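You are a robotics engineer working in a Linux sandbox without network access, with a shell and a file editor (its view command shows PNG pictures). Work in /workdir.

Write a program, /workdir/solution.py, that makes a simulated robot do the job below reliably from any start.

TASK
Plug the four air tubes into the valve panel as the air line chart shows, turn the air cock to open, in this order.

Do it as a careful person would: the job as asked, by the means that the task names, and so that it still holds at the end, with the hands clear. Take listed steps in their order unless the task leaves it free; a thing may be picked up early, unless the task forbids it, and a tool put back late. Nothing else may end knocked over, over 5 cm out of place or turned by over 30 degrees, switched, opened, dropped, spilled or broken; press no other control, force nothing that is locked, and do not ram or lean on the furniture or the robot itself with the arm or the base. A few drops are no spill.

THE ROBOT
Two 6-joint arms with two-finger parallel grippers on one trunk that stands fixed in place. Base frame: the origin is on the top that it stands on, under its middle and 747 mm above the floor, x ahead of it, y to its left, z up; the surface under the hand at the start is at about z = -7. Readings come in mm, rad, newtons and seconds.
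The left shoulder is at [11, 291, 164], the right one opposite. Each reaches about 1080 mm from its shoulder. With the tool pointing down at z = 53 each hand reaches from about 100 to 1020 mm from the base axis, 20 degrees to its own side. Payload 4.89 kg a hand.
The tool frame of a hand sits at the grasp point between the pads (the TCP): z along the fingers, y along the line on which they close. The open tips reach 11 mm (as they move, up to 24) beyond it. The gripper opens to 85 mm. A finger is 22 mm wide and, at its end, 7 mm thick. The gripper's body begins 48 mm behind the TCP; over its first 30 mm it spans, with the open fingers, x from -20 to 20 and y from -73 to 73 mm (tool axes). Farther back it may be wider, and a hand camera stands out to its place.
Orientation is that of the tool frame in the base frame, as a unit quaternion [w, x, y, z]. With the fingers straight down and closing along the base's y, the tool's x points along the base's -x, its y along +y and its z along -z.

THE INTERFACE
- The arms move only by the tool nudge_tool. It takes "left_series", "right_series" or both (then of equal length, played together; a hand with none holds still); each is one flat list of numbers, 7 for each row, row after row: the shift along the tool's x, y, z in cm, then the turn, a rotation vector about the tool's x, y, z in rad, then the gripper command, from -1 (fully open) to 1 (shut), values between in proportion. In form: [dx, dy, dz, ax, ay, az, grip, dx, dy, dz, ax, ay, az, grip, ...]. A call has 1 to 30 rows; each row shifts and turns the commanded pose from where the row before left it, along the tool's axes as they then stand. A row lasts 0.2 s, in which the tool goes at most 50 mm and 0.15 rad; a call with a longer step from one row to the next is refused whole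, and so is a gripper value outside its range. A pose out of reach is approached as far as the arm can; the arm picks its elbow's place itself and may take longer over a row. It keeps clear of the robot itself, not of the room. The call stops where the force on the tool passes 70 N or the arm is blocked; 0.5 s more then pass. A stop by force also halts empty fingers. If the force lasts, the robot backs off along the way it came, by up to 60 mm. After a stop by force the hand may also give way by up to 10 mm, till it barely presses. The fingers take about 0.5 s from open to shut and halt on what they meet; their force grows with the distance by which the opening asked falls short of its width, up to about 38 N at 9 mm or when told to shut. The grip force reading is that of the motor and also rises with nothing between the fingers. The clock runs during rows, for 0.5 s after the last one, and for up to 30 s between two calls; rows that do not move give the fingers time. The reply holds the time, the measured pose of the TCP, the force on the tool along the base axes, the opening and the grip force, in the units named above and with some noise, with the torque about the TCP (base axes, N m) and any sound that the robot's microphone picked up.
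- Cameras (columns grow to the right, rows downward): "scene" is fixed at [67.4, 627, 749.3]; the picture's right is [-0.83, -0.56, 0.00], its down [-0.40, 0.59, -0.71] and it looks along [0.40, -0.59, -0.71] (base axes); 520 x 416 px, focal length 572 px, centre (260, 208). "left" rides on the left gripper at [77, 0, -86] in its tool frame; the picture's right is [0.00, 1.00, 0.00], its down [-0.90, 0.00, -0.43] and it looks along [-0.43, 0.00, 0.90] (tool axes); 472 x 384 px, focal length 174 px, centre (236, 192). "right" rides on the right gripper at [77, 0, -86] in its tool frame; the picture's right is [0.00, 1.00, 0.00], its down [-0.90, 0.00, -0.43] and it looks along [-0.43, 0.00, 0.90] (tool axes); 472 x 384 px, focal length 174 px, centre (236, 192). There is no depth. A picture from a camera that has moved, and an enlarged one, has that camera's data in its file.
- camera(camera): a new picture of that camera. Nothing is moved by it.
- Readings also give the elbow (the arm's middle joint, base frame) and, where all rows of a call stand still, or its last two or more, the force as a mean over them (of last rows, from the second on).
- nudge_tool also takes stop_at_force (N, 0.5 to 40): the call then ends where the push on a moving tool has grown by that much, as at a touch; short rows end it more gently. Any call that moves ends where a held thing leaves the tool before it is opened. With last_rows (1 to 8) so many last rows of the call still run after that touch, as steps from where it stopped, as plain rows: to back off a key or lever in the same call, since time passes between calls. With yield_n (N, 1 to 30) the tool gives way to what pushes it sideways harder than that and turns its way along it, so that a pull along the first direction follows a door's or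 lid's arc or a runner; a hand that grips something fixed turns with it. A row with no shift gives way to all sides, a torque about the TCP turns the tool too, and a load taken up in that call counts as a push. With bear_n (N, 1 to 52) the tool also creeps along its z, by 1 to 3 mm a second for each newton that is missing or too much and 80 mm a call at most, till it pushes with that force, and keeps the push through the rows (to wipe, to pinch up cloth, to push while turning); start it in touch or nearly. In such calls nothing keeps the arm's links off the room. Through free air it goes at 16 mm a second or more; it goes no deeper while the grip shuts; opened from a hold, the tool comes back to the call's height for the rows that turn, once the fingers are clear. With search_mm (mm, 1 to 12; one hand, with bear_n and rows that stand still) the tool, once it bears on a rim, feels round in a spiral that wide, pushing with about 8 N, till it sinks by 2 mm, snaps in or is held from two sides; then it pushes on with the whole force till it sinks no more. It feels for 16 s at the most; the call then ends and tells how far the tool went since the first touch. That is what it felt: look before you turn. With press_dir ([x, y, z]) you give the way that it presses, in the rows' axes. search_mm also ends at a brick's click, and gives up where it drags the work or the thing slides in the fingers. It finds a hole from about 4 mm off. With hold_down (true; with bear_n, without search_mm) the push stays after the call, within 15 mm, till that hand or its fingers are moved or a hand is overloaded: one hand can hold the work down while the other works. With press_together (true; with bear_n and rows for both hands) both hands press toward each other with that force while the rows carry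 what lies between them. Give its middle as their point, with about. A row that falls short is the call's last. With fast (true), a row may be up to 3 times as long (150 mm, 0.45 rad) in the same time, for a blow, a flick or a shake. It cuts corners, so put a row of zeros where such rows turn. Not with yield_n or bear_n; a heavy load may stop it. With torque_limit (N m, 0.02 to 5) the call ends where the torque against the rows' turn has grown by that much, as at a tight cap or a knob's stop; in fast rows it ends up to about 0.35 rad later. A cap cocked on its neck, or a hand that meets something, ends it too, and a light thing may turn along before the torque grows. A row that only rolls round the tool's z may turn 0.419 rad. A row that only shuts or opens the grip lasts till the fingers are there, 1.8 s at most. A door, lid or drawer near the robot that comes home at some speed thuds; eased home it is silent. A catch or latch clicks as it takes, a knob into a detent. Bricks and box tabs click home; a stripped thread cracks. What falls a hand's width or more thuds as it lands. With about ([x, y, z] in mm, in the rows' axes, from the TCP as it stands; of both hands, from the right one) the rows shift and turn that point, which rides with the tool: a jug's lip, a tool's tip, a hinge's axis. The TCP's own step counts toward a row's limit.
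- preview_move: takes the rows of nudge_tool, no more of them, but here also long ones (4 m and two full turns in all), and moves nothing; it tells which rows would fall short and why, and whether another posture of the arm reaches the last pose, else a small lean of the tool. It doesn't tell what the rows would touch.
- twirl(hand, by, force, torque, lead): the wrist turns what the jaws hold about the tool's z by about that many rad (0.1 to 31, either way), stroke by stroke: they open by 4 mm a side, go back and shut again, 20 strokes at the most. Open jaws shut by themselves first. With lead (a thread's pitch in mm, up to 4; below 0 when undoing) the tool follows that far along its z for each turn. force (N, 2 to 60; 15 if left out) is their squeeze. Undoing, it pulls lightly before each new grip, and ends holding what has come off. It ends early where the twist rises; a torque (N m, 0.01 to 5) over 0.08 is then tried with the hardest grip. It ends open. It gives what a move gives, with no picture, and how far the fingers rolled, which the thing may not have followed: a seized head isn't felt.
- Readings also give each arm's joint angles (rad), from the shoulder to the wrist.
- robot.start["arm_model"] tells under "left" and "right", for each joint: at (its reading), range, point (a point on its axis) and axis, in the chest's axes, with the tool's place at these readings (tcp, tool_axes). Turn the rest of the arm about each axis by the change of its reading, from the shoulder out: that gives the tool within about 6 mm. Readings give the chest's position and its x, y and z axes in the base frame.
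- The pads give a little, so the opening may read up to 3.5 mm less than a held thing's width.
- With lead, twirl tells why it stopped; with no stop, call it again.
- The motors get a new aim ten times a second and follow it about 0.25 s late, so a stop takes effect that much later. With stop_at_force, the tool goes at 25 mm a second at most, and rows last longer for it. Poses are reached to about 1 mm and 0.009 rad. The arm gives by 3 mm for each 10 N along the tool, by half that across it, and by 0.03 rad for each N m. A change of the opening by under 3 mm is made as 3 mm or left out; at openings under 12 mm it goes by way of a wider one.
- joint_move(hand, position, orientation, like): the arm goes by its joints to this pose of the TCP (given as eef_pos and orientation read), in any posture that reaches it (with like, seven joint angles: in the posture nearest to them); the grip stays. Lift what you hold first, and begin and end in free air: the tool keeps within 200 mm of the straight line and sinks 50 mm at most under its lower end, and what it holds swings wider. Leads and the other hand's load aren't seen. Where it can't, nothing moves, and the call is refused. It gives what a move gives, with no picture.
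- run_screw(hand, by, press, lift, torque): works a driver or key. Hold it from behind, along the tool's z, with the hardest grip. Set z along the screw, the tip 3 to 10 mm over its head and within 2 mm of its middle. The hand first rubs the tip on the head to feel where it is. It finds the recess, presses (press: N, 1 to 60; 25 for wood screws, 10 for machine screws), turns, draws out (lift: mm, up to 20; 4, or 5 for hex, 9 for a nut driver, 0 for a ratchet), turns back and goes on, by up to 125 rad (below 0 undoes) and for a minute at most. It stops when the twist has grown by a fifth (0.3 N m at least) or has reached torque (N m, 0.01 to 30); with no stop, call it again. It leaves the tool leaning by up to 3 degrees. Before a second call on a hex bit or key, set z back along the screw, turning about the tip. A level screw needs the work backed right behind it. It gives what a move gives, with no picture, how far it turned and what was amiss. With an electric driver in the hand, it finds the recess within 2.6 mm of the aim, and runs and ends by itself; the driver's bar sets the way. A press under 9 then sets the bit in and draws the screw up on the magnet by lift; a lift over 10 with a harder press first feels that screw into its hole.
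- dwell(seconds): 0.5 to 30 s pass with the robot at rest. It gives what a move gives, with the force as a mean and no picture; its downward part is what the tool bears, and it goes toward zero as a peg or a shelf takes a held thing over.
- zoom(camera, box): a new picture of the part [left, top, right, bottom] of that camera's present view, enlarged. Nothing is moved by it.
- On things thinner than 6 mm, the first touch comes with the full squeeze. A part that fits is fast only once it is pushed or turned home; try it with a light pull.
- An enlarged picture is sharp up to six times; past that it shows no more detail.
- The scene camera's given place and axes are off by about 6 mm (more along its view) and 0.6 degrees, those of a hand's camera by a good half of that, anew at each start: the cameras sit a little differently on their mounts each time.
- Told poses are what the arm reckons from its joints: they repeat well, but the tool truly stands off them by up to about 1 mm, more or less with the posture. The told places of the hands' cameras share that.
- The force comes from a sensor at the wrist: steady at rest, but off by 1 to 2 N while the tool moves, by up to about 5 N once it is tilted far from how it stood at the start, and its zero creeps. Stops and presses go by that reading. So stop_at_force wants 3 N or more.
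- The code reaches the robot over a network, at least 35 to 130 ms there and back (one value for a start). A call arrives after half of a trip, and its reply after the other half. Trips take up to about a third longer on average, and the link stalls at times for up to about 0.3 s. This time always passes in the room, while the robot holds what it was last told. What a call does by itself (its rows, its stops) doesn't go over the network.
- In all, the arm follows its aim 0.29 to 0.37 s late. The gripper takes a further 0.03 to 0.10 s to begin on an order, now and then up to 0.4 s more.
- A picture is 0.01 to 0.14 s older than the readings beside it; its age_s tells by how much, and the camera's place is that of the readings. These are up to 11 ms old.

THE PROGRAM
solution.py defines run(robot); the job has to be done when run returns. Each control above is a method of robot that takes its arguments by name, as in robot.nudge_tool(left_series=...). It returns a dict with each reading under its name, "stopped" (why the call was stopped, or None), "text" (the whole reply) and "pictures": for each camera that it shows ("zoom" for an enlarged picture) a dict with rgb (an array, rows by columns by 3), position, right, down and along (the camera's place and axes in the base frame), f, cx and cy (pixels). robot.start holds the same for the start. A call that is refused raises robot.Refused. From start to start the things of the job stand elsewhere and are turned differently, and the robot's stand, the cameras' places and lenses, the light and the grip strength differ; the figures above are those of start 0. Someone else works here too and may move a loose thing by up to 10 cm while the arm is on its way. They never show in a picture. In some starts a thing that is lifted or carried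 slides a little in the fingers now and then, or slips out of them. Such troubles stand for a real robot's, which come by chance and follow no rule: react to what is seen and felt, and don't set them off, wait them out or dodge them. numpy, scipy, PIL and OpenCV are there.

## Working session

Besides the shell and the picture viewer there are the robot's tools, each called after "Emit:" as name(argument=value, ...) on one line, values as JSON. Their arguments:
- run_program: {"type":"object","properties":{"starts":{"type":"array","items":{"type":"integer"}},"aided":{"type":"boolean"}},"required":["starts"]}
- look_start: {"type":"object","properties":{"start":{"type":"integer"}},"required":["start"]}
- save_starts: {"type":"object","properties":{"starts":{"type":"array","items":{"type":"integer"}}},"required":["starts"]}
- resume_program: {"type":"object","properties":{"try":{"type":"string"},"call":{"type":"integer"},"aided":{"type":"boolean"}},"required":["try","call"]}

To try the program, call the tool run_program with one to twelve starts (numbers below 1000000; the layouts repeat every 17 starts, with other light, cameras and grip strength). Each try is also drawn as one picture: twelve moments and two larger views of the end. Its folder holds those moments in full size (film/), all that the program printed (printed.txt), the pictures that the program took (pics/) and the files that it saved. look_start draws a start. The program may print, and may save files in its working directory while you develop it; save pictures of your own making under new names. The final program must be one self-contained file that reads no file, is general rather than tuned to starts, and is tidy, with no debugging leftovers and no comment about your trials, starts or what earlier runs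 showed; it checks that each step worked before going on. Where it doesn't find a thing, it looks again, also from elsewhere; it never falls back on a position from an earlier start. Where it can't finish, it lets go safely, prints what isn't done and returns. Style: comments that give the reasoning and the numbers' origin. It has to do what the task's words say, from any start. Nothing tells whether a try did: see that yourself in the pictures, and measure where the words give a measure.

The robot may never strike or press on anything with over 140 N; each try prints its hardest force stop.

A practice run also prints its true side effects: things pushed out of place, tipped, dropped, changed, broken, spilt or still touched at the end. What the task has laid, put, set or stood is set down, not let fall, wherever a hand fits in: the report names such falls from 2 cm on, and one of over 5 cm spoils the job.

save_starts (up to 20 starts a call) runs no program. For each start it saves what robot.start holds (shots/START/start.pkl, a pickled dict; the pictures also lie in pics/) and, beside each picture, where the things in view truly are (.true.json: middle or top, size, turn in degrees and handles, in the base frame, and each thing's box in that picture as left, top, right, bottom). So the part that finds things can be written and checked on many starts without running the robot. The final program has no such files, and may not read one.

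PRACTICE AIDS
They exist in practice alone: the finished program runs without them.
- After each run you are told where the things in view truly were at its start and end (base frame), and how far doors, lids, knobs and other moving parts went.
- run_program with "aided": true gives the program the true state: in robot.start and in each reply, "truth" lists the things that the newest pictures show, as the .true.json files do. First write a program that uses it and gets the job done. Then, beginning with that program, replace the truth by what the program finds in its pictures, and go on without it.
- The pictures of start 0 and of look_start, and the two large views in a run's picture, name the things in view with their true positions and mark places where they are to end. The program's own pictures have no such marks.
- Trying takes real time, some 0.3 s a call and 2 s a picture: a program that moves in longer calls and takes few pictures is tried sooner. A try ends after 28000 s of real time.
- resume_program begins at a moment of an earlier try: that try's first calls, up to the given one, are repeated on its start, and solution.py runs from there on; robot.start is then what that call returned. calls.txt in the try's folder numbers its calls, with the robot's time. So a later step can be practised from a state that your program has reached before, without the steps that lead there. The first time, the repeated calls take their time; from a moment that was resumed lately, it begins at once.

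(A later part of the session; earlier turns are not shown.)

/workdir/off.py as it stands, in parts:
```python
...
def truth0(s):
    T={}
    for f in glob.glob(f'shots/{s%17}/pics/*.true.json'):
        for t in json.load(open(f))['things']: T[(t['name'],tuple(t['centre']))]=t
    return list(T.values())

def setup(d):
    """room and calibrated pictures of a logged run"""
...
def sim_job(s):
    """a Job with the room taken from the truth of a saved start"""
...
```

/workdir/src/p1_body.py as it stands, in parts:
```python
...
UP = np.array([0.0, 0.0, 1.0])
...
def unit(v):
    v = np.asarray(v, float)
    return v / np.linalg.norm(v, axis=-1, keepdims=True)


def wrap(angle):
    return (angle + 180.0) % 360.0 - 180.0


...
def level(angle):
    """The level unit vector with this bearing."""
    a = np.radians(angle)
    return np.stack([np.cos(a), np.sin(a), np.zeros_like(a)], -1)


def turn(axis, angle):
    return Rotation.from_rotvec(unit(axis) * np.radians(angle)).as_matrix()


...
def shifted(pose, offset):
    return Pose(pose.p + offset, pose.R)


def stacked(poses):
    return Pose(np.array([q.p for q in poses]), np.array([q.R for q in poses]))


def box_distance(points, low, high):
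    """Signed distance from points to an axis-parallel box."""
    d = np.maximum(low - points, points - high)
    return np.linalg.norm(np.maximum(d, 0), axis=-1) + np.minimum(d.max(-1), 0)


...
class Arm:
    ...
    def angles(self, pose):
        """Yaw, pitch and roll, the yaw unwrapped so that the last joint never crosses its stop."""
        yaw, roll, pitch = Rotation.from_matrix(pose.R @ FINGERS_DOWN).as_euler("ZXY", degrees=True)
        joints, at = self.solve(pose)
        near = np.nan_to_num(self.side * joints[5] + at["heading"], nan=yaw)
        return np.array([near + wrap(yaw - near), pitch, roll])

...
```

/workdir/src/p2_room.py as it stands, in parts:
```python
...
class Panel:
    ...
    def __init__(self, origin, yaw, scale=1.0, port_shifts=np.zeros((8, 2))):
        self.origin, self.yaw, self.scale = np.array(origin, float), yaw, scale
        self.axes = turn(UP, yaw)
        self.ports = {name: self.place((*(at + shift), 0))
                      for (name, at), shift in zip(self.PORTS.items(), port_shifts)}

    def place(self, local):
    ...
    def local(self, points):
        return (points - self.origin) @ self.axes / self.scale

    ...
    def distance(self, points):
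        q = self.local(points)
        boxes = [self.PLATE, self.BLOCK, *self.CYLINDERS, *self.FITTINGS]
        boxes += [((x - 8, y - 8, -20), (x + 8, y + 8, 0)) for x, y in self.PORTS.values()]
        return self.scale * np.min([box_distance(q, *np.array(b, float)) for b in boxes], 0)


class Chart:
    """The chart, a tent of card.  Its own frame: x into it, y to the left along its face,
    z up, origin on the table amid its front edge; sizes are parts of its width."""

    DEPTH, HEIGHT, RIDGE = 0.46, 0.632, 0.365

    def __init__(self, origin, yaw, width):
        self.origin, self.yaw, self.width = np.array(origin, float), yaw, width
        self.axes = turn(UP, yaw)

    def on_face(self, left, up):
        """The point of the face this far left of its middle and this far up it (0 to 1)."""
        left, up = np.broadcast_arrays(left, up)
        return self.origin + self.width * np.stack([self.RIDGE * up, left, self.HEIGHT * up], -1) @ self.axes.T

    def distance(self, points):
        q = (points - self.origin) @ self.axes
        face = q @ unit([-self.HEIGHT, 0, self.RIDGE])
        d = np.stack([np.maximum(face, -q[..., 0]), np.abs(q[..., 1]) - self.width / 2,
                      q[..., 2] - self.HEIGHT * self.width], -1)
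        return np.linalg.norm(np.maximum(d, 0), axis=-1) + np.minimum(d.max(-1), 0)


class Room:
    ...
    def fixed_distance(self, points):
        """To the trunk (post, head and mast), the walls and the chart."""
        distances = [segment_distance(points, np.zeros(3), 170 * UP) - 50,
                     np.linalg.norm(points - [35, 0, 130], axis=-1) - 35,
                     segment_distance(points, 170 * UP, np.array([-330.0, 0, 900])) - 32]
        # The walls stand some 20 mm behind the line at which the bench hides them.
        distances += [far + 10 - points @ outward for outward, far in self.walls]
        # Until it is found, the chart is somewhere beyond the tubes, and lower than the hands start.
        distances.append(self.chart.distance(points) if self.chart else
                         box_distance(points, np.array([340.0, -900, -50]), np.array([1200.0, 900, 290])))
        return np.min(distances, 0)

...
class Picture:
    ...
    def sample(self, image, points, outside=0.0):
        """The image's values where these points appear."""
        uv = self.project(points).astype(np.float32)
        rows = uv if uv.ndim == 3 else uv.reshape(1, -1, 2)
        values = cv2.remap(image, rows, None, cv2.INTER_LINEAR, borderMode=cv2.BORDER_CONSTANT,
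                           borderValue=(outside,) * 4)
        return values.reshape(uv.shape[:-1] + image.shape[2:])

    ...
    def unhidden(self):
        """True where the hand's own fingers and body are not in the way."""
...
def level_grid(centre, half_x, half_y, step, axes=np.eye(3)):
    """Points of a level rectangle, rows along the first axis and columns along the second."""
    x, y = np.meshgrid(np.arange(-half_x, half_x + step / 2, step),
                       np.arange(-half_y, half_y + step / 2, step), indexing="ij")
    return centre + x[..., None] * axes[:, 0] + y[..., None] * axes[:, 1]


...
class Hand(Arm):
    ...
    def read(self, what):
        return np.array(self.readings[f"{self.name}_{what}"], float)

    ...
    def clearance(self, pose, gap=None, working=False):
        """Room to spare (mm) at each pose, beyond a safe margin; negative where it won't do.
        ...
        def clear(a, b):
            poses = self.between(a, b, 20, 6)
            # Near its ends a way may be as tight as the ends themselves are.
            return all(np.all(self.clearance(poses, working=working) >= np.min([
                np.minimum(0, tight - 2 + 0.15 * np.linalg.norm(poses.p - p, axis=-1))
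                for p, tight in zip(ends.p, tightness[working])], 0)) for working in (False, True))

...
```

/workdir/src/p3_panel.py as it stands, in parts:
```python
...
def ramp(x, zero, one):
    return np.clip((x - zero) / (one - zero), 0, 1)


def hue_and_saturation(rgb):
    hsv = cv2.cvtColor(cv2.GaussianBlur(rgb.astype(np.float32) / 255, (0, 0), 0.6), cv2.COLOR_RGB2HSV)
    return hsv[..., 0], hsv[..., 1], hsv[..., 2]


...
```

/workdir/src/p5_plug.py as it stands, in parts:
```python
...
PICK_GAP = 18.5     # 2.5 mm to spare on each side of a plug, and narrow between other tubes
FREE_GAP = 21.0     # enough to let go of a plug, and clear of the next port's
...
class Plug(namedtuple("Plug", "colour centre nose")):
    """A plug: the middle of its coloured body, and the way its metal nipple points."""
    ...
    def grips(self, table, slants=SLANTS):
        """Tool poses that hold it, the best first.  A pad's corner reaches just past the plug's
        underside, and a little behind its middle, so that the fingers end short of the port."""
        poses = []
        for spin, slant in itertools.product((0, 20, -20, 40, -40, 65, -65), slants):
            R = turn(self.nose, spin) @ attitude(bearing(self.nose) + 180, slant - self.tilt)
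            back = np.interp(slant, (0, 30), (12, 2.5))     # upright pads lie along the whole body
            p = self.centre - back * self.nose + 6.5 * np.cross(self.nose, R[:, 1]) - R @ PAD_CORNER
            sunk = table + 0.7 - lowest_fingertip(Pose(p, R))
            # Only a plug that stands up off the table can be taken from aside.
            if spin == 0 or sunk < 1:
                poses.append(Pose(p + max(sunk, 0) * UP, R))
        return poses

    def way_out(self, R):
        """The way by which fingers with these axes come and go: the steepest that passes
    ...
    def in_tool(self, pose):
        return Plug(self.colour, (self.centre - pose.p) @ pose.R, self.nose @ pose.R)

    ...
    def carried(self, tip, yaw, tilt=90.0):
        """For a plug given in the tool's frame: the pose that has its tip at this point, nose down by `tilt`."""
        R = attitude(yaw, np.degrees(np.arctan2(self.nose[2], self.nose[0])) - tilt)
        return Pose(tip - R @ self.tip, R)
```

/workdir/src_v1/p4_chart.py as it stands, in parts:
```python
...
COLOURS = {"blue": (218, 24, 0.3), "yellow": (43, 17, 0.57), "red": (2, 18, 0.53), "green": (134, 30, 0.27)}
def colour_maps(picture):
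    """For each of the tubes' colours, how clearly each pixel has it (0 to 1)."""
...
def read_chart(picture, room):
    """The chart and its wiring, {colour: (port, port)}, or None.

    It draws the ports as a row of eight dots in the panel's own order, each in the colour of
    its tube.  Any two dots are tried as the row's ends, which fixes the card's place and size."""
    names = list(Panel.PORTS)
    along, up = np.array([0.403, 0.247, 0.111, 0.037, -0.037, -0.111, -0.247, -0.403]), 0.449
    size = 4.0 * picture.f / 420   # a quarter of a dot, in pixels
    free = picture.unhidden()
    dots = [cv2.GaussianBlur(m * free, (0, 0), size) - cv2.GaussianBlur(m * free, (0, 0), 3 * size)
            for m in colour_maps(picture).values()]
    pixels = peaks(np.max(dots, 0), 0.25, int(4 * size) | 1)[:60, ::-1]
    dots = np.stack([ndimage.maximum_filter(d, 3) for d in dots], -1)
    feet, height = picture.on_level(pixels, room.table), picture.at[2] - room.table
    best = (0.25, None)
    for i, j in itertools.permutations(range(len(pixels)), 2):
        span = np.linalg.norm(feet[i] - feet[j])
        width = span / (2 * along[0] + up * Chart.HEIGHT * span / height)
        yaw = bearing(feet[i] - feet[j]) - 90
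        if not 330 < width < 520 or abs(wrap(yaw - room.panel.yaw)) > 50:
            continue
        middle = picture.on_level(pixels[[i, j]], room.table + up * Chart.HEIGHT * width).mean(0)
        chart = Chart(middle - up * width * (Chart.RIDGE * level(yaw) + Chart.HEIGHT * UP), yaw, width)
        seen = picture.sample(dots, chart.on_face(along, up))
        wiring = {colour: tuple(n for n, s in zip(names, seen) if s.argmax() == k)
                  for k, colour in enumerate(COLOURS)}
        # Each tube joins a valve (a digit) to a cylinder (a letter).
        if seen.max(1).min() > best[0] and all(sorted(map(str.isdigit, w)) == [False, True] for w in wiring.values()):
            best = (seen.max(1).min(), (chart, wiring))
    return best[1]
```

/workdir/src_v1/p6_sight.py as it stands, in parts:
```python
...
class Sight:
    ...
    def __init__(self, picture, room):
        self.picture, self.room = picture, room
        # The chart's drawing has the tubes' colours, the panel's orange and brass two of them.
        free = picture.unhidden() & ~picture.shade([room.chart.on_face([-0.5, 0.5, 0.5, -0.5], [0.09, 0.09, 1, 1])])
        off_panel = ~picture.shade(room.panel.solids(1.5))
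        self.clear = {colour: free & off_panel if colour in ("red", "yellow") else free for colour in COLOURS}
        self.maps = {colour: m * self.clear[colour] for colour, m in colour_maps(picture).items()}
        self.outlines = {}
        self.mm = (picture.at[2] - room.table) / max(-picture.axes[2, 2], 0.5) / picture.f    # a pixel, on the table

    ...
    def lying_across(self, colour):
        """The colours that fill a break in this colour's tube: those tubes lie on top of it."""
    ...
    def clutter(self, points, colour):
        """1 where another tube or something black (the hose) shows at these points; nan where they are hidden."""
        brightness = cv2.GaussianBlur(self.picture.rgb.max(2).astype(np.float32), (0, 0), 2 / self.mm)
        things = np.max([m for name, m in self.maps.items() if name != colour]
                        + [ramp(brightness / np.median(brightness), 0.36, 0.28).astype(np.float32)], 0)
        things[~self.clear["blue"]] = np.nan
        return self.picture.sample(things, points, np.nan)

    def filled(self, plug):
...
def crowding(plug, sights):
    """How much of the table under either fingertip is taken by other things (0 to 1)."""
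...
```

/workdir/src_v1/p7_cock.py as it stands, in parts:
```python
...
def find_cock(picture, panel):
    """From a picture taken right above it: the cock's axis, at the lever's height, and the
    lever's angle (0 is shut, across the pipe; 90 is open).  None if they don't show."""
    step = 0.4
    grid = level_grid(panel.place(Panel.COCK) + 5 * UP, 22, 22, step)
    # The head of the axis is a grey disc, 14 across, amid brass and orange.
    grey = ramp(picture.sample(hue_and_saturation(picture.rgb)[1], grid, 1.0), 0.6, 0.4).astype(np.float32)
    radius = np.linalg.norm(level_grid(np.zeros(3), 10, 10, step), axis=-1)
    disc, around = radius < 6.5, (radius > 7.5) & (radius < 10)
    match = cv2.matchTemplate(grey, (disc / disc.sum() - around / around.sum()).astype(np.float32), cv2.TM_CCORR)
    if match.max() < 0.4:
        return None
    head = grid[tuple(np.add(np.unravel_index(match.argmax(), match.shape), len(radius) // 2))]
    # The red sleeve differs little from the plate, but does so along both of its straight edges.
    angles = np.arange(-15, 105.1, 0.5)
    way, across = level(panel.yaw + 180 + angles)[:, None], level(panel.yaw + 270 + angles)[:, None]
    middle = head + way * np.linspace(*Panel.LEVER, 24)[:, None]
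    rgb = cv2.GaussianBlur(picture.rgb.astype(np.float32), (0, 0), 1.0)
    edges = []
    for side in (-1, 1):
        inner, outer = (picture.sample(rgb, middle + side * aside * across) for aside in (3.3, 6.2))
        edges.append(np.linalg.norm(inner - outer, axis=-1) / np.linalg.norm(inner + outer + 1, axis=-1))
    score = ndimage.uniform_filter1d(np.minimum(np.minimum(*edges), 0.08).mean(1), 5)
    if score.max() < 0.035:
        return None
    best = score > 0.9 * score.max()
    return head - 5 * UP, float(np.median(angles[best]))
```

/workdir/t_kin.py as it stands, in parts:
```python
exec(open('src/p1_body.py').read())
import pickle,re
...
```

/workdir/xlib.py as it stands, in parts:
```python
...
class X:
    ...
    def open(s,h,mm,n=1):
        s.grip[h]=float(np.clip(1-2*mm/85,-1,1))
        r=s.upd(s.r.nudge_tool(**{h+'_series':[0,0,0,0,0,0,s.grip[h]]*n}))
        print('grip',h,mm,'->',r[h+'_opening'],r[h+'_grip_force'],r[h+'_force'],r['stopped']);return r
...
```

```bash
cd /workdir && cat off.py rep.py mo.py; ls runs/019_start12 runs/019_start12/pics | head -50; cat runs/019_start12/printed.txt | tail -30
```

```text
import glob,pickle,sys,json
for f in sorted(glob.glob('src/p[0-9]_*.py')): exec(compile(open(f).read(),f,'exec'))
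class FH:
    def __init__(s,gap=85,mount=None): s.gap=gap; s.mount=np.zeros(6) if mount is None else np.array(mount)
def load(d):
    log=pickle.load(open(d+'/log.pkl','rb')); pics=[]; gap={'left':85,'right':85}
    for n,k,r in log:
        for h in gap:
            if h+'_opening' in r: gap[h]=r[h+'_opening']
        if n in('camera','zoom') and k['camera']!='scene':
            p=Picture(list(r['pictures'].values())[0],FH(gap[k['camera']])); p.name=k['camera']; p.truth=r.get('truth'); pics.append(p)
    return log,pics
def truth0(s):
    T={}
    for f in glob.glob(f'shots/{s%17}/pics/*.true.json'):
        for t in json.load(open(f))['things']: T[(t['name'],tuple(t['centre']))]=t
    return list(T.values())

def setup(d):
    """room and calibrated pictures of a logged run"""
    log,pics=load(d); room=Room(); room.panel=find_plate(pics[0],room.table)
    hands=[FH(),FH()]
    for p in pics: p.hand=hands[p.name=='right']
    ci=[i for i in (1,2,3) if read_chart(pics[i],room)][0]
    sight=[]; views=[p for p in pics[ci+1:] if 250<p.f<600][:0]
    k=ci+1
    if d.startswith('runs/008'): k=5
    for i,p in enumerate(pics[k:k+10]):
        p.remount(p.hand.mount); c=p.on_level(p.centre,room.panel.origin[2]); a=room.panel.local(c)[1]
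        for n in ('AB' if a>90 else 'CD' if a<-90 else '1234'):
            px=find_ring(p,room.panel.ports[n],14,room.panel.scale)
            if px is not None: sight.append((p,n,px))
        if sight: room.panel,miss=fit_panel(room.panel,sight,hands)
    for p in pics: p.remount(p.hand.mount)
    room.table=room.panel.origin[2]-Panel.MOUTH_HEIGHT*room.panel.scale
    room.chart=read_chart(pics[ci],room)[0]
    return log,pics,room,k+10
def true_plugs(T):
    out=[]
    for t in T or []:
        if t['name'].endswith('air plug'):
            col=t['name'].split()[0]; c=np.array(t['centre']); tube=[u for u in T if u['name']==col+' air tube']
            if not tube: continue
            back=min((np.array(k) for k in tube[0]['corners']),key=lambda k:np.linalg.norm(k-c))
            n=unit(c-back); out.append(Plug(col,c-3.3*n,n))
    return out
def err(p,T):
    c=[q for q in T if q.colour==p.colour]
    if not c: return 'none'
    q=min(c,key=lambda q:np.linalg.norm(q.centre-p.centre)); d=p.centre-q.centre; a=unit(np.cross(UP,q.nose))
    return f'{d@q.nose:5.1f} {d@a:5.1f} {d[2]:5.1f} yaw {wrap(bearing(p.nose)-bearing(q.nose)):4.0f} tilt {p.tilt:4.0f}/{q.tilt:3.0f}'

def sim_job(s):
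    """a Job with the room taken from the truth of a saved start"""
    st=pickle.load(open(f'shots/{s}/start.pkl','rb')); T=truth0(s)
    class RB: start=st
    job=Job(RB); room=job.room
    ch=[t for t in T if 'chart' in t['name']][0]; ck=[t for t in T if t['name']=='air cock'][0]
    room.walls=pickle.load(open('walls.pkl','rb'))[s%17]; yaw=bearing(room.walls[0][0]); room.table=ch['foot_top_z'][0]
    room.panel=Panel(np.array(ck['pivot'])-turn(UP,yaw)@Panel.COCK,yaw)
    cy=wrap(ch['yaw']+90); room.chart=Chart(np.array([*ch['centre'][:2],room.table])-level(cy)*ch['size'][1]/2,cy,ch['size'][0])
    job.wiring=dict(blue=('1','C'),yellow=('A','2'),red=('3','D'),green=('B','4'))
    return job,true_plugs(T)
def note(*a): pass
def TRUTH(*a): return ''
def explain(h,pose,gap=21,working=True):
    room,other=h.room,h.other; joints,at,P,r=h.balls(pose,gap); out={}
    if np.isnan(joints).any(): return 'unreach'
    margin=np.where(np.arange(len(r))<h.HAND,12.,3. if working else 20.)
    def put(k,d,first=0): d=(d-r)[first:]; out[f'{k}{d.argmin()+first}']=round(d.min())
    put('fix',room.fixed_distance(P)-margin); put('chart',room.chart.distance(P)-margin-.6); put('low',np.where(r<15,999,room.low_distance(P)-margin))
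    put('upper',segment_distance(P,at['shoulder'],at['upper_end'])-82,h.WRIST); put('shoul',segment_distance(P,at['shoulder'],h.base)-90,h.WRIST)
    put('fore',segment_distance(P,at['elbow'],at['fore_end'])-62,h.HAND)
    put('base',segment_distance(P,h.base*[1,1,0],h.base)-85,h.WRIST); put('obase',segment_distance(P,other.base*[1,1,0],other.base)-85,h.WRIST)
    _,_,c,sz=other.balls(other.station,85); D=cdist(P,c)-sz; put(f'oth{np.unravel_index((D-r[:,None]).argmin(),D.shape)[1]}_',D.min(1)-28)
    rm=np.minimum(joints-h.limits[:,0],h.limits[:,1]-joints); out[f'j{rm.argmin()+1}']=round(3*(rm.min()-4))
    k=min(out,key=out.get); return f'{k}:{out[k]}'
import sys,glob,re
# rep.py prefix [full]
for d in sorted(glob.glob(f'runs/{sys.argv[1]}*'),key=lambda d:int(d.split('start')[-1])):
    try: L=open(d+'/notes.txt').read().split('\n')
    except: print(d,'no notes'); continue
    print('==',d,' '.join(''.join([w[2][0],w[4][0].upper(),w[5]])+f'({w[3]})' for w in map(str.split,L) if len(w)>5 and w[1]=='next'))
    for i,l in enumerate(L):
        w=l.split()
        if len(w)<2: continue
        odd=(w[1] in('SETBACK','GAVE','angle','NOTE') or (w[1]=='push' and (w[3]!='snap' or w[2]!='32')) or (w[1]=='descent' and w[2]=='True' and float(w[4])>1)
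             or (w[1]=='close' and (float(w[2])<.85 or ('err' in w and float(w[w.index('err')+1])>2.5)))
             or (w[1]=='hover' and len(w)>9 and (max(abs(float(w[k])) for k in(4,6,8))>2.2 or int(w[10])>5)))
        if odd or len(sys.argv)>2: print('   ',l[:170])
import sys,cv2,numpy as np
# mo.py out cols scale files...
out,cols,sc=sys.argv[1],int(sys.argv[2]),float(sys.argv[3]); fs=sys.argv[4:]
W,H=int(472*sc),int(384*sc); ims=[]
for f in fs:
    i=cv2.imread(f); k=min(W/i.shape[1],H/i.shape[0]); i=cv2.resize(i,(int(i.shape[1]*k),int(i.shape[0]*k)),interpolation=cv2.INTER_CUBIC if k>1 else cv2.INTER_AREA)
    c=np.zeros((H,W,3),np.uint8); c[:i.shape[0],:i.shape[1]]=i
    cv2.putText(c,f.split('/')[-1][:-4],(4,14),0,.45,(255,0,255),1); ims.append(c)
while len(ims)%cols: ims.append(ims[0]*0)
cv2.imwrite(out,np.vstack([np.hstack(ims[i:i+cols]) for i in range(0,len(ims),cols)]))
runs/019_start12:
calls.txt
film
film.png
pics
printed.txt
solution.py

runs/019_start12/pics:
063_left.json
063_left.png
064_right.json
064_right.png
087_scene.json
087_scene.png
092_zoom.json
092_zoom.png
grip 4.3
20 76.5 3.8 [-1.8, 16.1, 3.6] 4.3 None None [[397.0, 227.0, -1.0], [547.0, -134.0, 4.0], [584.0, 224.0, 129.0]]
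28 79.1 9.8 [-2.2, 23.5, 1.8] 4.3 None None [[397.0, 219.0, -1.0], [549.0, -140.0, 3.0], [585.0, 222.0, 131.0]]
34 81.6 13.9 [-4.7, 32.3, -0.4] 4.3 None None [[397.0, 217.0, -1.0], [549.0, -143.0, 2.0], [585.0, 220.0, 132.0]]
34 84.2 15.5 [-3.9, 33.0, 1.2] 4.3 None None [[398.0, 215.0, -1.0], [549.0, -145.0, 2.0], [585.0, 220.0, 132.0]]
40 86.7 19.1 [-5.0, 37.8, 0.3] 4.3 None None [[398.0, 212.0, -1.0], [550.0, -149.0, 3.0], [585.0, 219.0, 132.0]]
40 89.2 21.6 [-4.8, 37.1, 0.4] 4.3 None None [[399.0, 210.0, -1.0], [550.0, -151.0, 3.0], [585.0, 219.0, 133.0]]
46 91.8 26.0 [-5.9, 41.9, 0.4] 4.3 None None [[399.0, 205.0, -1.0], [551.0, -155.0, 2.0], [586.0, 215.0, 133.0]]
46 94.3 29.6 [-5.4, 42.3, 0.0] 4.3 None None [[400.0, 201.0, -1.0], [552.0, -159.0, 3.0], [587.0, 211.0, 133.0]]
52 96.8 41.6 [-6.1, 40.6, 0.5] 4.3 None None [[401.0, 190.0, -1.0], [555.0, -171.0, 3.0], [588.0, 204.0, 133.0]]
52 99.1 63.9 [0.1, 0.0, 0.2] 4.3 stopped in row 9 (left hand): the held thing left the tool; the commanded pose is now the measured one None [[411.0, 164.0, -1.0], [559.0, -193.0, 3.0], [593.0, 179.0, 127.0]]
```

```bash
cd /workdir && python mo.py v/a.png 2 1.6 runs/019_start12/pics/063_left.png runs/019_start12/pics/064_right.png runs/019_start12/pics/087_scene.png runs/019_start12/pics/092_zoom.png; cat runs/019_start12/calls.txt | tail -50 | cut -c1-150; ls shots/12/pics shots/3/pics
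```

```text
28 33.0 s nudge_tool
29 33.2 s preview_move
30 37.1 s nudge_tool
31 37.3 s zoom
32 37.6 s preview_move
33 40.3 s nudge_tool
34 40.4 s zoom
35 40.7 s preview_move
36 43.6 s nudge_tool
37 43.7 s zoom
38 44.0 s preview_move
39 45.7 s nudge_tool
40 45.8 s zoom
41 46.0 s preview_move
42 48.2 s nudge_tool
43 48.3 s zoom
44 48.6 s preview_move
45 54.5 s nudge_tool
46 54.6 s preview_move
47 57.9 s nudge_tool
48 58.0 s zoom
49 59.0 s nudge_tool
50 60.5 s nudge_tool
51 61.6 s nudge_tool
52 61.8 s preview_move
53 61.9 s camera
54 62.0 s camera
55 63.1 s dwell
56 68.1 s nudge_tool
57 69.8 s nudge_tool
58 70.9 s nudge_tool
59 73.0 s nudge_tool
60 74.0 s nudge_tool
61 76.5 s nudge_tool
62 79.1 s nudge_tool
63 81.6 s nudge_tool
64 84.2 s nudge_tool
65 86.7 s nudge_tool
66 89.2 s nudge_tool
67 91.8 s nudge_tool
68 94.3 s nudge_tool
69 96.8 s nudge_tool
70 99.1 s nudge_tool
71 99.2 s camera
72 100.3 s nudge_tool
73 102.1 s nudge_tool
74 105.6 s nudge_tool
75 105.7 s zoom
76 107.1 s nudge_tool
77 108.2 s nudge_tool
shots/12/pics:
000_left.json
000_left.png
000_left.true.json
000_right.json
000_right.png
000_right.true.json
000_scene.json
000_scene.png
000_scene.true.json

shots/3/pics:
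000_left.json
000_left.png
000_left.true.json
000_right.json
000_right.png
000_right.true.json
000_scene.json
000_scene.png
000_scene.true.json
```

View /workdir/v/a.png

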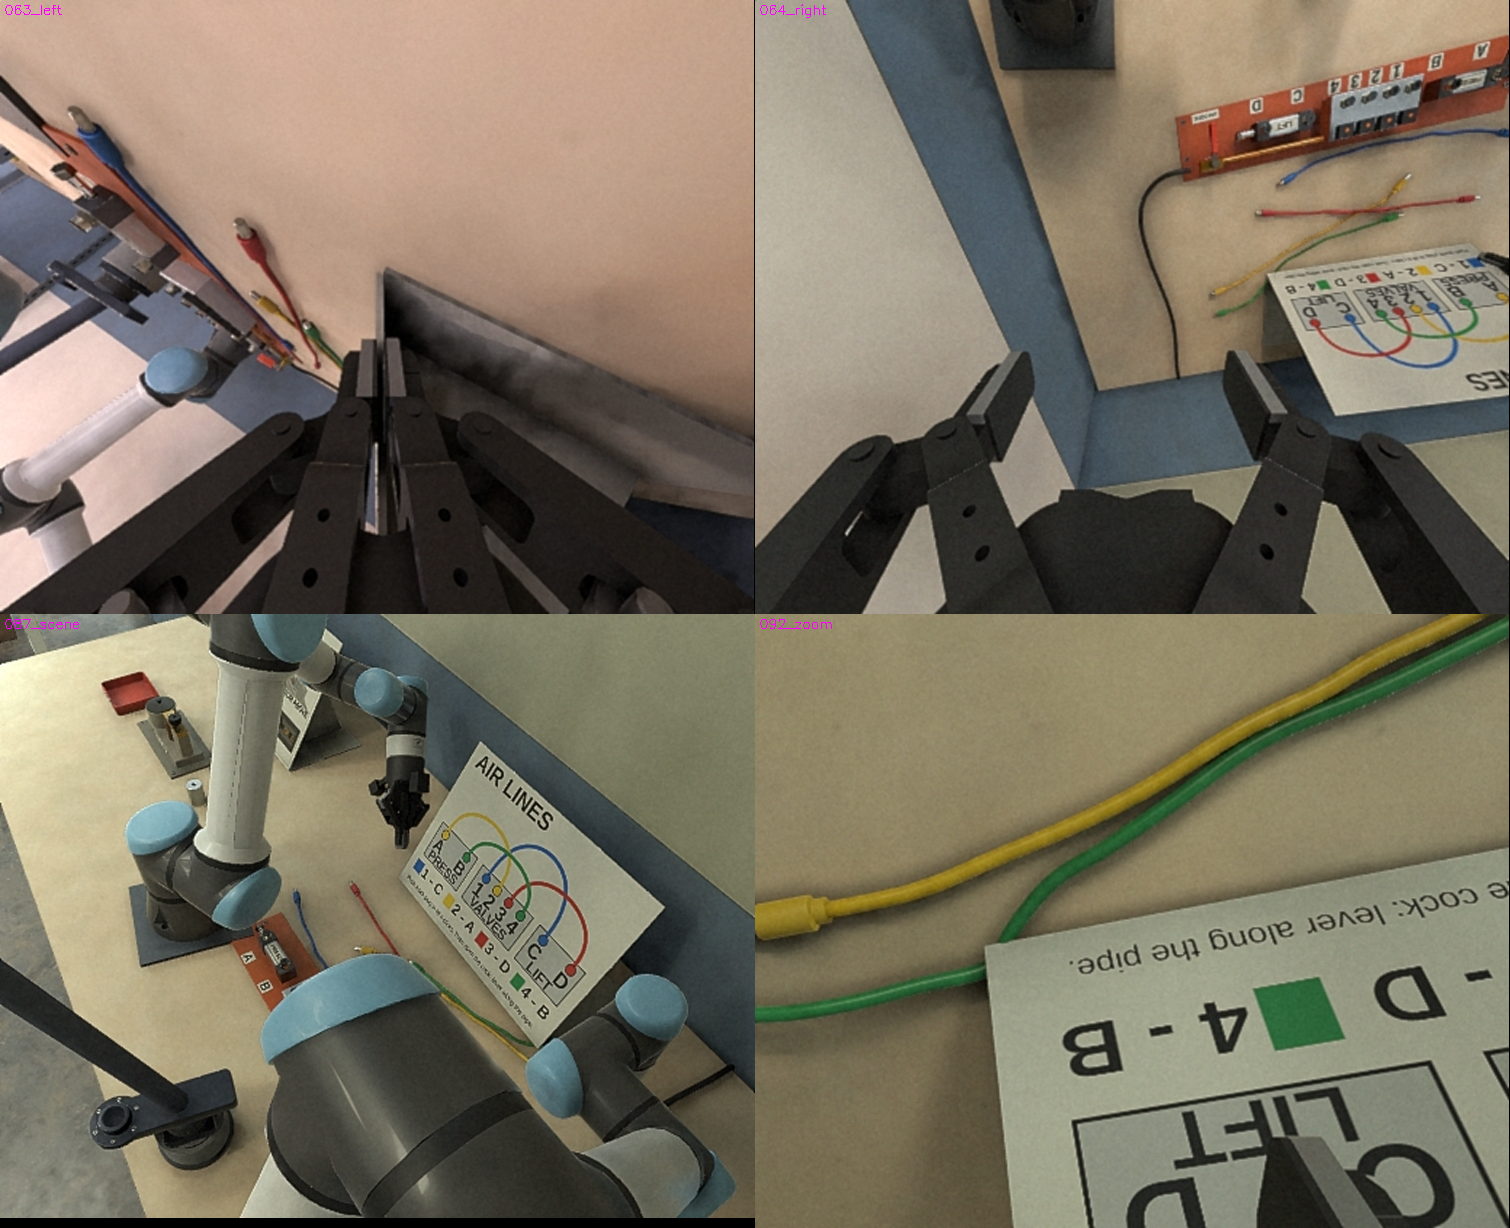

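```bash
cd /workdir && cat t_cock.py; for d in runs/*; do [ -f $d/log.pkl ] && echo $d $(du -m $d/log.pkl | cut -f1); done; ls runs/012_start9/pics | tail -4; nproc; free -g | head -2
```

```text
from off import *
for d in sys.argv[1:]:
    log,pics,room,k=setup(d); T=[t for r in log for t in r[2].get('truth',[]) if t['name']=='air cock']
    piv=np.array(T[0]['pivot']); print(d,'model err',room.panel.local(room.panel.place(Panel.COCK))-room.panel.local(piv))
    for p in pics[k:]:
        if np.linalg.norm((p.at-piv)[:2])<25 and p.f>300:
            r=find_cock(p,room.panel); print(r and ((r[0]-piv).round(1),r[1]),[t['now'] for t in p.truth if t['name']=='air cock'])
runs/007_start11 7
runs/008_start1 14
runs/008_start11 14
runs/008_start13 14
runs/008_start3 13
runs/008_start6 14
runs/008_start9 14
runs/010_start0 13
runs/010_start9 20
runs/011_start9 20
runs/012_start1 15
runs/012_start11 29
runs/012_start12 32
runs/012_start9 39
runs/016_start0 20
runs/016_start12 14
runs/017_start12 12
runs/017_start3 9
2
               total        used        free      shared  buff/cache   available
Mem:               3           0           3           0           0           3ls: cannot access 'runs/012_start9/pics': No such file or directory
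```

```bash
cd /workdir && cat > t_c2.py <<'E'
from off import *
out=[]
for d in ['runs/012_start9','runs/011_start9','runs/010_start9']+[f'runs/008_start{s}' for s in (1,11,13,3,6,9)]:
  try:
    log,pics,room,k=setup(d); T=[t for r in log for t in r[2].get('truth',[]) if t['name']=='air cock']
    piv=np.array(T[0]['pivot'])
    for p in pics:
        if np.linalg.norm((p.at-piv)[:2])<25 and p.f>300:
            r=find_cock(p,room.panel); print(d,r and ((r[0]-piv).round(1),r[1]),[t['now'] for t in p.truth if t['name']=='air cock']); out.append((p,room.panel)); cv2.imwrite(f'v/c{len(out)}.png',p.rgb[...,::-1])
  except Exception as e: print(d,e)
pickle.dump(out,open('cocks.pkl','wb'))
print([ (s,[t['now'] for t in truth0(s) if t['name']=='air cock'][:1]) for s in range(17)])
E
python t_c2.py; python mo.py v/a.png 2 1.5 v/c[0-9].png
```

```text
runs/012_start9 (array([ 0.1, -0.2, -0.3]), 87.75) [0.0]
[(0, [0.0]), (1, [0.0]), (2, [0.0]), (3, [0.0]), (4, [0.0]), (5, [0.0]), (6, [0.0]), (7, [0.0]), (8, [0.0]), (9, [0.0]), (10, [0.0]), (11, [0.0]), (12, [0.0]), (13, [0.0]), (14, [0.0]), (15, [0.0]), (16, [0.0])]
```

View /workdir/v/a.png

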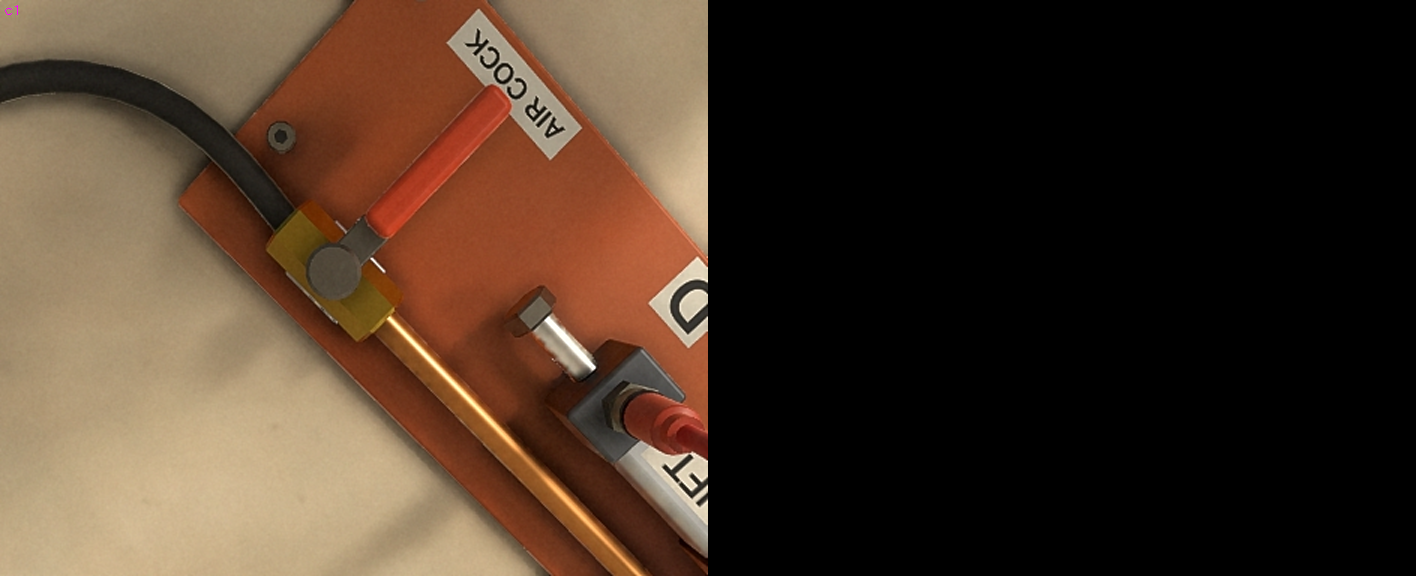

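```bash
cd /workdir && rm -rf src_v2 && cp -r src src_v2 && python - <<'E'
import re
def sub(f,a,b):
    s=open(f).read(); assert s.count(a)==1,(f,a); open(f,'w').write(s.replace(a,b))
sub('src/p7_cock.py','''    # The head of the axis is a grey disc, 14 across, amid brass and orange.
    grey = ramp(picture.sample(hue_and_saturation(picture.rgb)[1], grid, 1.0), 0.6, 0.4).astype(np.float32)
''','''    hue, saturation, _ = hue_and_saturation(picture.rgb)
    # The head of the axis is a grey disc, 14 across, amid brass and orange.
    grey = ramp(picture.sample(saturation, grid, 1.0), 0.6, 0.4).astype(np.float32)
''')
sub('src/p7_cock.py','''    edges = []
''','''    red = (ramp(np.abs(wrap(hue - 6)), 22, 14) * ramp(saturation, 0.42, 0.55)).astype(np.float32)
    edges = []
''')
sub('src/p7_cock.py','''        edges.append(np.linalg.norm(inner - outer, axis=-1) / np.linalg.norm(inner + outer + 1, axis=-1))
    score = ndimage.uniform_filter1d(np.minimum(np.minimum(*edges), 0.08).mean(1), 5)
''','''        contrast = np.linalg.norm(inner - outer, axis=-1) / np.linalg.norm(inner + outer + 1, axis=-1)
        edges.append(np.minimum(contrast, 0.08) * picture.sample(red, middle + side * 2.5 * across))
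    score = ndimage.uniform_filter1d(np.minimum(*edges).mean(1), 5)
''')
sub('src/p1_body.py','''as_euler("ZXY", degrees=True)
        joints''','''as_euler("ZXY", degrees=True).T
        joints''')
sub('src/p1_body.py','''        near = np.nan_to_num(self.side * joints[5] + at["heading"], nan=yaw)
''','''        near = np.nan_to_num(self.side * joints[..., 5] + at["heading"])
''')
sub('src/p2_room.py','''    """The chart, a tent of card.  Its own frame: x into it, y to the left along its face,
    z up, origin on the table amid its front edge; sizes are parts of its width."""

    DEPTH, HEIGHT, RIDGE = 0.46, 0.632, 0.365
''','''    """The chart, a board that leans back on a foot.  Its own frame: x into it, y to the left along
    its face, z up, origin on the table amid its front edge; sizes are parts of its width."""

    HEIGHT, RIDGE = 0.632, 0.365
''')
sub('src/p2_room.py','''        self.axes = turn(UP, yaw)

    def on_face''','''        self.axes = turn(UP, yaw)
        self.marks = {}     # colour: points of its patch in the legend

    def on_face''')
sub('src/p2_room.py','''        """To the trunk (post, head and mast), the walls and the chart."""''','''        """To the trunk (post, head and mast), the walls, the next work place and the chart."""''')
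sub('src/p2_room.py','''        # Until it is found, the chart''','''        if self.panel:
            distances.append(box_distance(self.panel.local(points), np.array([60.0, 580, -99]), np.array([900.0, 2000, 250])))
        # Until it is found, the chart''')
sub('src/p4_chart.py','''    free = picture.unhidden()
    dots = [cv2.GaussianBlur(m * free, (0, 0), size) - cv2.GaussianBlur(m * free, (0, 0), 3 * size)
            for m in colour_maps(picture).values()]
''','''    free, maps = picture.unhidden(), colour_maps(picture)
    dots = [cv2.GaussianBlur(m * free, (0, 0), size) - cv2.GaussianBlur(m * free, (0, 0), 3 * size)
            for m in maps.values()]
''')
sub('src/p4_chart.py','''            best = (seen.max(1).min(), (chart, wiring))
    return best[1]
''','''            best = (seen.max(1).min(), (chart, wiring))
            legend = chart.on_face(*np.meshgrid(np.linspace(-0.48, 0.48, 100), np.linspace(0.08, 0.3, 16)))
            chart.marks = {colour: legend[ndimage.binary_erosion(picture.sample(m, legend) > 0.5)]
                           for colour, m in maps.items()}
    return best[1]


def chart_in_place(chart, pictures):
    """Whether the patches of its legend, or all but one, still show where they were."""
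    seen = [[len(chart.marks[colour]) and picture.sample(m, chart.marks[colour]).mean()
             for colour, m in colour_maps(picture).items()] for picture in pictures]
    return np.sum(np.max(seen, 0) > 0.4) >= len(COLOURS) - 1
''')
sub('src/p5_plug.py','''        return poses

    def way_out''','''        return stacked(poses)

    def way_out''')
E
git -C /workdir status >/dev/null 2>&1; mv src/p8_job.py src/p9_job.py
cat > src/p8_plan.py <<'E'


# --------------------------------------------------------------------------- choosing the next move

# Bearings in the panel's frame, seen from a port:
SWINGS = np.arange(-65, 66, 10.0)   # of the leaning hand that pushes a plug in
LAYS = np.arange(-60, 61, 15.0)     # in which a tube is laid out before its first end goes in
LANDINGS = np.arange(-90, 91, 7.5)  # at which its free end then rests,
SPAN, DROOP = 290.0, 0.35           # this far from the port, and nose down with this slope

# Merits are points, 0 at best; `lay` is None for a tube's second end.
Move = namedtuple("Move", "merit hand plug grip port swing lay")


def comfort(spare):
    """The merit of having this much room to spare."""
    return np.where(spare > 0, np.minimum(spare, 8) - 8, -np.inf)


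class Planner:
    """Weighs the ways of taking a plug to a port."""

    def __init__(self, room, hands, wiring):
        self.room, self.hands, self.wiring = room, hands, wiring
        self.misses = []    # (plug, hand) of moves that came to nothing
        self.known = {}     # what does not change from move to move

    def free_ports(self, colour):
        return [port for port in self.wiring[colour] if port not in self.room.seated]

    def anchor(self, colour):
        """The port that already holds one end of this tube, or None."""
        return next((port for port in self.wiring[colour] if port in self.room.seated), None)

    def seat(self, held, port, swing):
        """The pose that sets a held plug on the port's mouth, and the one from which it comes.
        The hand is on the chart's side, where no other tube stands in its way."""
        panel = self.room.panel
        seat = held.carried(panel.ports[port], panel.yaw + 180 + swing)
        return seat, shifted(seat, 30 * UP + 80 * level(panel.yaw + swing))

    def lay(self, held, port, lay):
        """Two poses near the port.  In the first the tube hangs clear of the table (it reaches
        260 down and 170 aside); on the way down to the second its free end is laid out."""
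        panel = self.room.panel
        at = (panel.ports[port] + 110 * level(panel.yaw + lay)) * [1, 1, 0]
        return [held.carried(at + (self.room.table + z) * UP, panel.yaw + lay, 45) for z in (320, 100)]

    def landed(self, colour, port, landing):
        way = level(self.room.panel.yaw + landing)
        at = (self.room.panel.ports[port] + SPAN * way) * [1, 1, 0]
        return Plug(colour, at + (self.room.table + 11) * UP, unit(way - DROOP * UP))

    def at_port(self, hand, held, port):
        """The merit and the hand's yaw for each of SWINGS, and the merit of each of LAYS."""
        key = hand.name, port, round(held.nose[2], 2)
        if key not in self.known:
            seats, starts = self.seat(held, port, SWINGS)
            spare = np.min([hand.clearance(q, FREE_GAP, True) for q in (shifted(seats, -15 * UP), shifted(seats, 20 * UP), starts)], 0)
            # Best is a little away from the tube's other port; much of a swing meets the next plug.
            outward = 1 if port == self.wiring[held.colour][0] else -1
            merit = (comfort(spare) - 0.05 * np.abs(SWINGS - 20 * outward)
                     - (0.6 if port.isdigit() else 0.15) * np.maximum(np.abs(SWINGS) - 35, 0))
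            room = np.min([hand.clearance(q, PICK_GAP, True) for q in self.lay(held, port, LAYS)], 0)
            self.known[key] = merit, hand.angles(seats)[0], comfort(room)
        return self.known[key]

    def prospects(self, colour, port):
        """For each of LANDINGS from this port, the merit of finishing the tube from thereabouts."""
        if port not in self.known:
            other, = set(self.wiring[colour]) - {port}
            merits = []
            for landing in LANDINGS:
                plug = self.landed(colour, port, landing)
                room = min(self.room.chart.distance(plug.tip), self.room.panel.distance(plug.centre) - 15)
                merits.append(max(self.best_move(hand, plug, other).merit for hand in self.hands) + min(0, room - 20))
            self.known[port] = ndimage.gaussian_filter1d(np.maximum(merits, -50), 1.3)
        return self.known[port]

    @staticmethod
    def grip_merits(hand, plug, grips):
        out = plug.way_out(grips.R)
        spare = np.min([hand.clearance(shifted(grips, d * out), PICK_GAP, True) for d in (0, 30, 60)], 0)
        return comfort(spare) - np.sqrt(np.arange(len(spare)))

    def best_move(self, hand, plug, port, sights=(), first_end=False):
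        """The best way for this hand to take this plug to this port."""
        grips = plug.grips(self.room.table)
        best = Move(-np.inf, hand, plug, None, port, None, None)
        if first_end:
            ahead = self.prospects(plug.colour, port) - 25 * np.array(
                [litter(self.landed(plug.colour, port, landing), sights) for landing in LANDINGS])
        for grip, merit, yaw in zip(map(Pose, *grips), self.grip_merits(hand, plug, grips), hand.angles(grips)[0]):
            if merit <= best.merit:
                continue
            swing_merits, yaws, lay_merits = self.at_port(hand, plug.in_tool(grip), port)
            if first_end:
                # The hand turns from over the tube to beside it, which twists the tube a tenth as far round.
                turns = yaws[:, None] - self.room.panel.yaw - LAYS
                merits = (lay_merits + comfort(145 - np.abs(turns)) - 0.05 * np.abs(np.abs(turns) - 110)
                          + np.interp(LAYS + 0.11 * turns, LANDINGS, ahead))
            else:
                # Turning the long way round would wind the tube about the fingers.
                turns = np.abs(yaws[:, None] - yaw)
                merits = comfort(175 - turns) - 0.3 * np.maximum(turns - 110, 0)
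            merits = merit + swing_merits[:, None] + merits
            i, j = np.unravel_index(merits.argmax(), merits.shape)
            if merits[i, j] > best.merit:
                best = Move(merits[i, j], hand, plug, grip, port, SWINGS[i], LAYS[j] if first_end else None)
        return best

    def doubt(self, hand, plug, sights):
        """Points against picking this plug: things beside it, and earlier misses there."""
        misses = sum(1 if by is hand else 0.6 for missed, by in self.misses
                     if np.linalg.norm(plug.centre - missed.centre) < 12)
        return 40 * crowding(plug, sights) + 35 * misses

    def moves(self, plugs, sights):
        """The ways to go on, the best first."""
        loose = {colour for colour in COLOURS if not self.anchor(colour)}
        under = {colour: loose & set().union(*(s.lying_across(colour) for s in sights)) for colour in loose}
        moves = []
        for plug, hand in itertools.product(plugs, self.hands):
            # A tube is finished before the next is laid over it; one that lies on top would be carried along.
            order = -45 * len(under[plug.colour]) if plug.colour in loose else 60
            for port in self.free_ports(plug.colour):
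                move = self.best_move(hand, plug, port, sights, plug.colour in loose)
                moves.append(move._replace(merit=move.merit + order - self.doubt(hand, plug, sights)))
        return sorted((move for move in moves if move.grip), key=lambda move: -move.merit)
E
cat >> src/p6_sight.py <<'E'


def litter(plug, sights):
    """How much of the table within 25 mm of where a plug is to lie is taken by other things (0 to 1)."""
    around = level_grid(np.array([*plug.centre[:2], sights[0].room.table + 3]), 25, 25, 2.0)
    return np.nan_to_num(np.fmin.reduce([sight.clutter(around, plug.colour) for sight in sights])).mean()
E
python - <<'E'
def sub(f,a,b):
    s=open(f).read(); assert s.count(a)==1,(f,a); open(f,'w').write(s.replace(a,b))
sub('/workdir/src/p6_sight.py','''        brightness = cv2.GaussianBlur(self.picture.rgb.max(2).astype(np.float32), (0, 0), 2 / self.mm)
        things = np.max([m for name, m in self.maps.items() if name != colour]
                        + [ramp(brightness / np.median(brightness), 0.36, 0.28).astype(np.float32)], 0)
        things[~self.clear["blue"]] = np.nan
        return self.picture.sample(things, points, np.nan)
''','''        if colour not in self.others:
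            brightness = cv2.GaussianBlur(self.picture.rgb.max(2).astype(np.float32), (0, 0), 2 / self.mm)
            things = np.max([m for name, m in self.maps.items() if name != colour]
                            + [ramp(brightness / np.median(brightness), 0.36, 0.28)], 0)
            self.others[colour] = np.where(self.clear["blue"], things, np.nan).astype(np.float32)
        return self.picture.sample(self.others[colour], points, np.nan)
''')
sub('/workdir/src/p6_sight.py','self.outlines = {}','self.outlines, self.others = {}, {}')
E
cat > t_plan.py <<'E'
from off import *
import off,time
off.litter=lambda *a:0; off.crowding=lambda *a:0
for s in map(int,sys.argv[1:] or range(17)):
    job,plugs=sim_job(s); room=job.room; t=time.time()
    for hand in job.hands:
        while hand.clearance(hand.rest) < 5 and abs(hand.rest.p[1]) > 200: hand.rest = hand.station = shifted(hand.rest, (0, -20 * hand.side, 0))
    P=Planner(room,job.hands,job.wiring); M=P.moves(plugs,[]); out=[]
    for c in COLOURS:
        m=[x for x in M if x.plug.colour==c]
        if not m: out.append(f'{c[0]} NONE({sum(p.colour==c for p in plugs)})'); continue
        x=m[0]; out.append(f'{c[0]}{x.hand.name[0].upper()}{x.port} {x.merit:4.0f} sw{x.swing:4.0f} lay{x.lay:4.0f} n{len(m)}')
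    print(f'{s:2d} yaw {room.panel.yaw:4.0f}',' | '.join(out),round(time.time()-t,1))
E
python t_plan.py
```

```text
 0 yaw    2 bRC   -2 sw -25 lay  45 n8 | yR2   -1 sw -25 lay  45 n8 | rRD   -2 sw -25 lay  45 n8 | gR4   -2 sw -25 lay  30 n8 4.6
 1 yaw  -13 bL1   -2 sw  25 lay -30 n8 | yR2   -1 sw -25 lay  45 n8 | rL3   -2 sw  25 lay -30 n8 | gLB   -3 sw  25 lay -30 n2 4.6
 2 yaw    4 bLC   -2 sw   5 lay -60 n8 | yR2   -2 sw -25 lay  45 n8 | rRD   -2 sw -25 lay  45 n8 | gLB   -2 sw  25 lay -45 n8 4.5
 3 yaw   13 bL1   -1 sw  25 lay -30 n8 | yL2   -4 sw  15 lay -30 n8 | rL3   -1 sw  25 lay -30 n8 | gR4   -2 sw -25 lay  30 n4 4.3
 4 yaw    8 bL1   -1 sw  25 lay -30 n8 | yR2   -3 sw -25 lay  45 n8 | rL3   -1 sw  25 lay -30 n8 | gR4   -1 sw -25 lay  30 n8 4.3
 5 yaw   -4 bL1   -2 sw  25 lay -30 n8 | yR2   -1 sw -25 lay  45 n8 | rL3   -2 sw  25 lay -30 n8 | gR4   -2 sw -25 lay  30 n4 4.5
 6 yaw    2 bL1   -3 sw  25 lay -30 n8 | yR2   -2 sw -25 lay  45 n8 | rL3   -1 sw  25 lay -30 n8 | gR4   -1 sw -25 lay  30 n8 4.5
 7 yaw    3 bRC   -2 sw -25 lay  45 n8 | yL2   -6 sw  15 lay -30 n8 | rRD   -2 sw -25 lay  45 n8 | gLB   -2 sw  25 lay -45 n4 4.4
 8 yaw    0 bLC   -2 sw   5 lay -60 n8 | yR2   -1 sw -25 lay  45 n8 | rRD   -2 sw -25 lay  45 n8 | gR4   -2 sw -25 lay  30 n8 4.5
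 9 yaw   10 bL1   -2 sw  25 lay -30 n8 | yR2   -1 sw -25 lay  45 n8 | rL3   -2 sw  25 lay -30 n8 | gLB   -2 sw  25 lay -45 n8 4.5
10 yaw   12 bL1   -1 sw  25 lay -30 n8 | yLA  -10 sw -55 lay   0 n6 | rL3   -2 sw  25 lay -30 n8 | gR4   -2 sw -35 lay  30 n8 4.6
11 yaw   31 bLC   -2 sw   5 lay -60 n6 | yL2   -6 sw  15 lay -30 n4 | rL3   -2 sw  25 lay -30 n4 | gR4   -3 sw -25 lay  30 n6 4.5
12 yaw   12 bRC   -2 sw -25 lay  45 n8 | yL2   -5 sw  15 lay -30 n8 | rLD   -2 sw   5 lay -60 n8 | gR4   -2 sw -25 lay  30 n4 4.4
13 yaw    7 bL1   -1 sw  35 lay -30 n8 | yR2   -3 sw -35 lay  15 n8 | rRD   -1 sw -25 lay  30 n8 | gR4   -1 sw -35 lay  30 n8 4.2
14 yaw   -8 bL1   -2 sw  25 lay -30 n8 | yR2   -1 sw -25 lay  45 n8 | rL3   -2 sw  25 lay -30 n8 | gR4   -2 sw -25 lay  30 n8 4.2
15 yaw   11 bRC   -3 sw -25 lay  45 n4 | yR2   -3 sw -25 lay  45 n8 | rRD   -2 sw -25 lay  45 n8 | gLB   -2 sw  25 lay -45 n8 4.3
16 yaw    1 bL1   -1 sw  25 lay -30 n8 | yR2   -2 sw -25 lay  45 n8 | r NONE(2) | gR4   -2 sw -25 lay  30 n8 4.4
```

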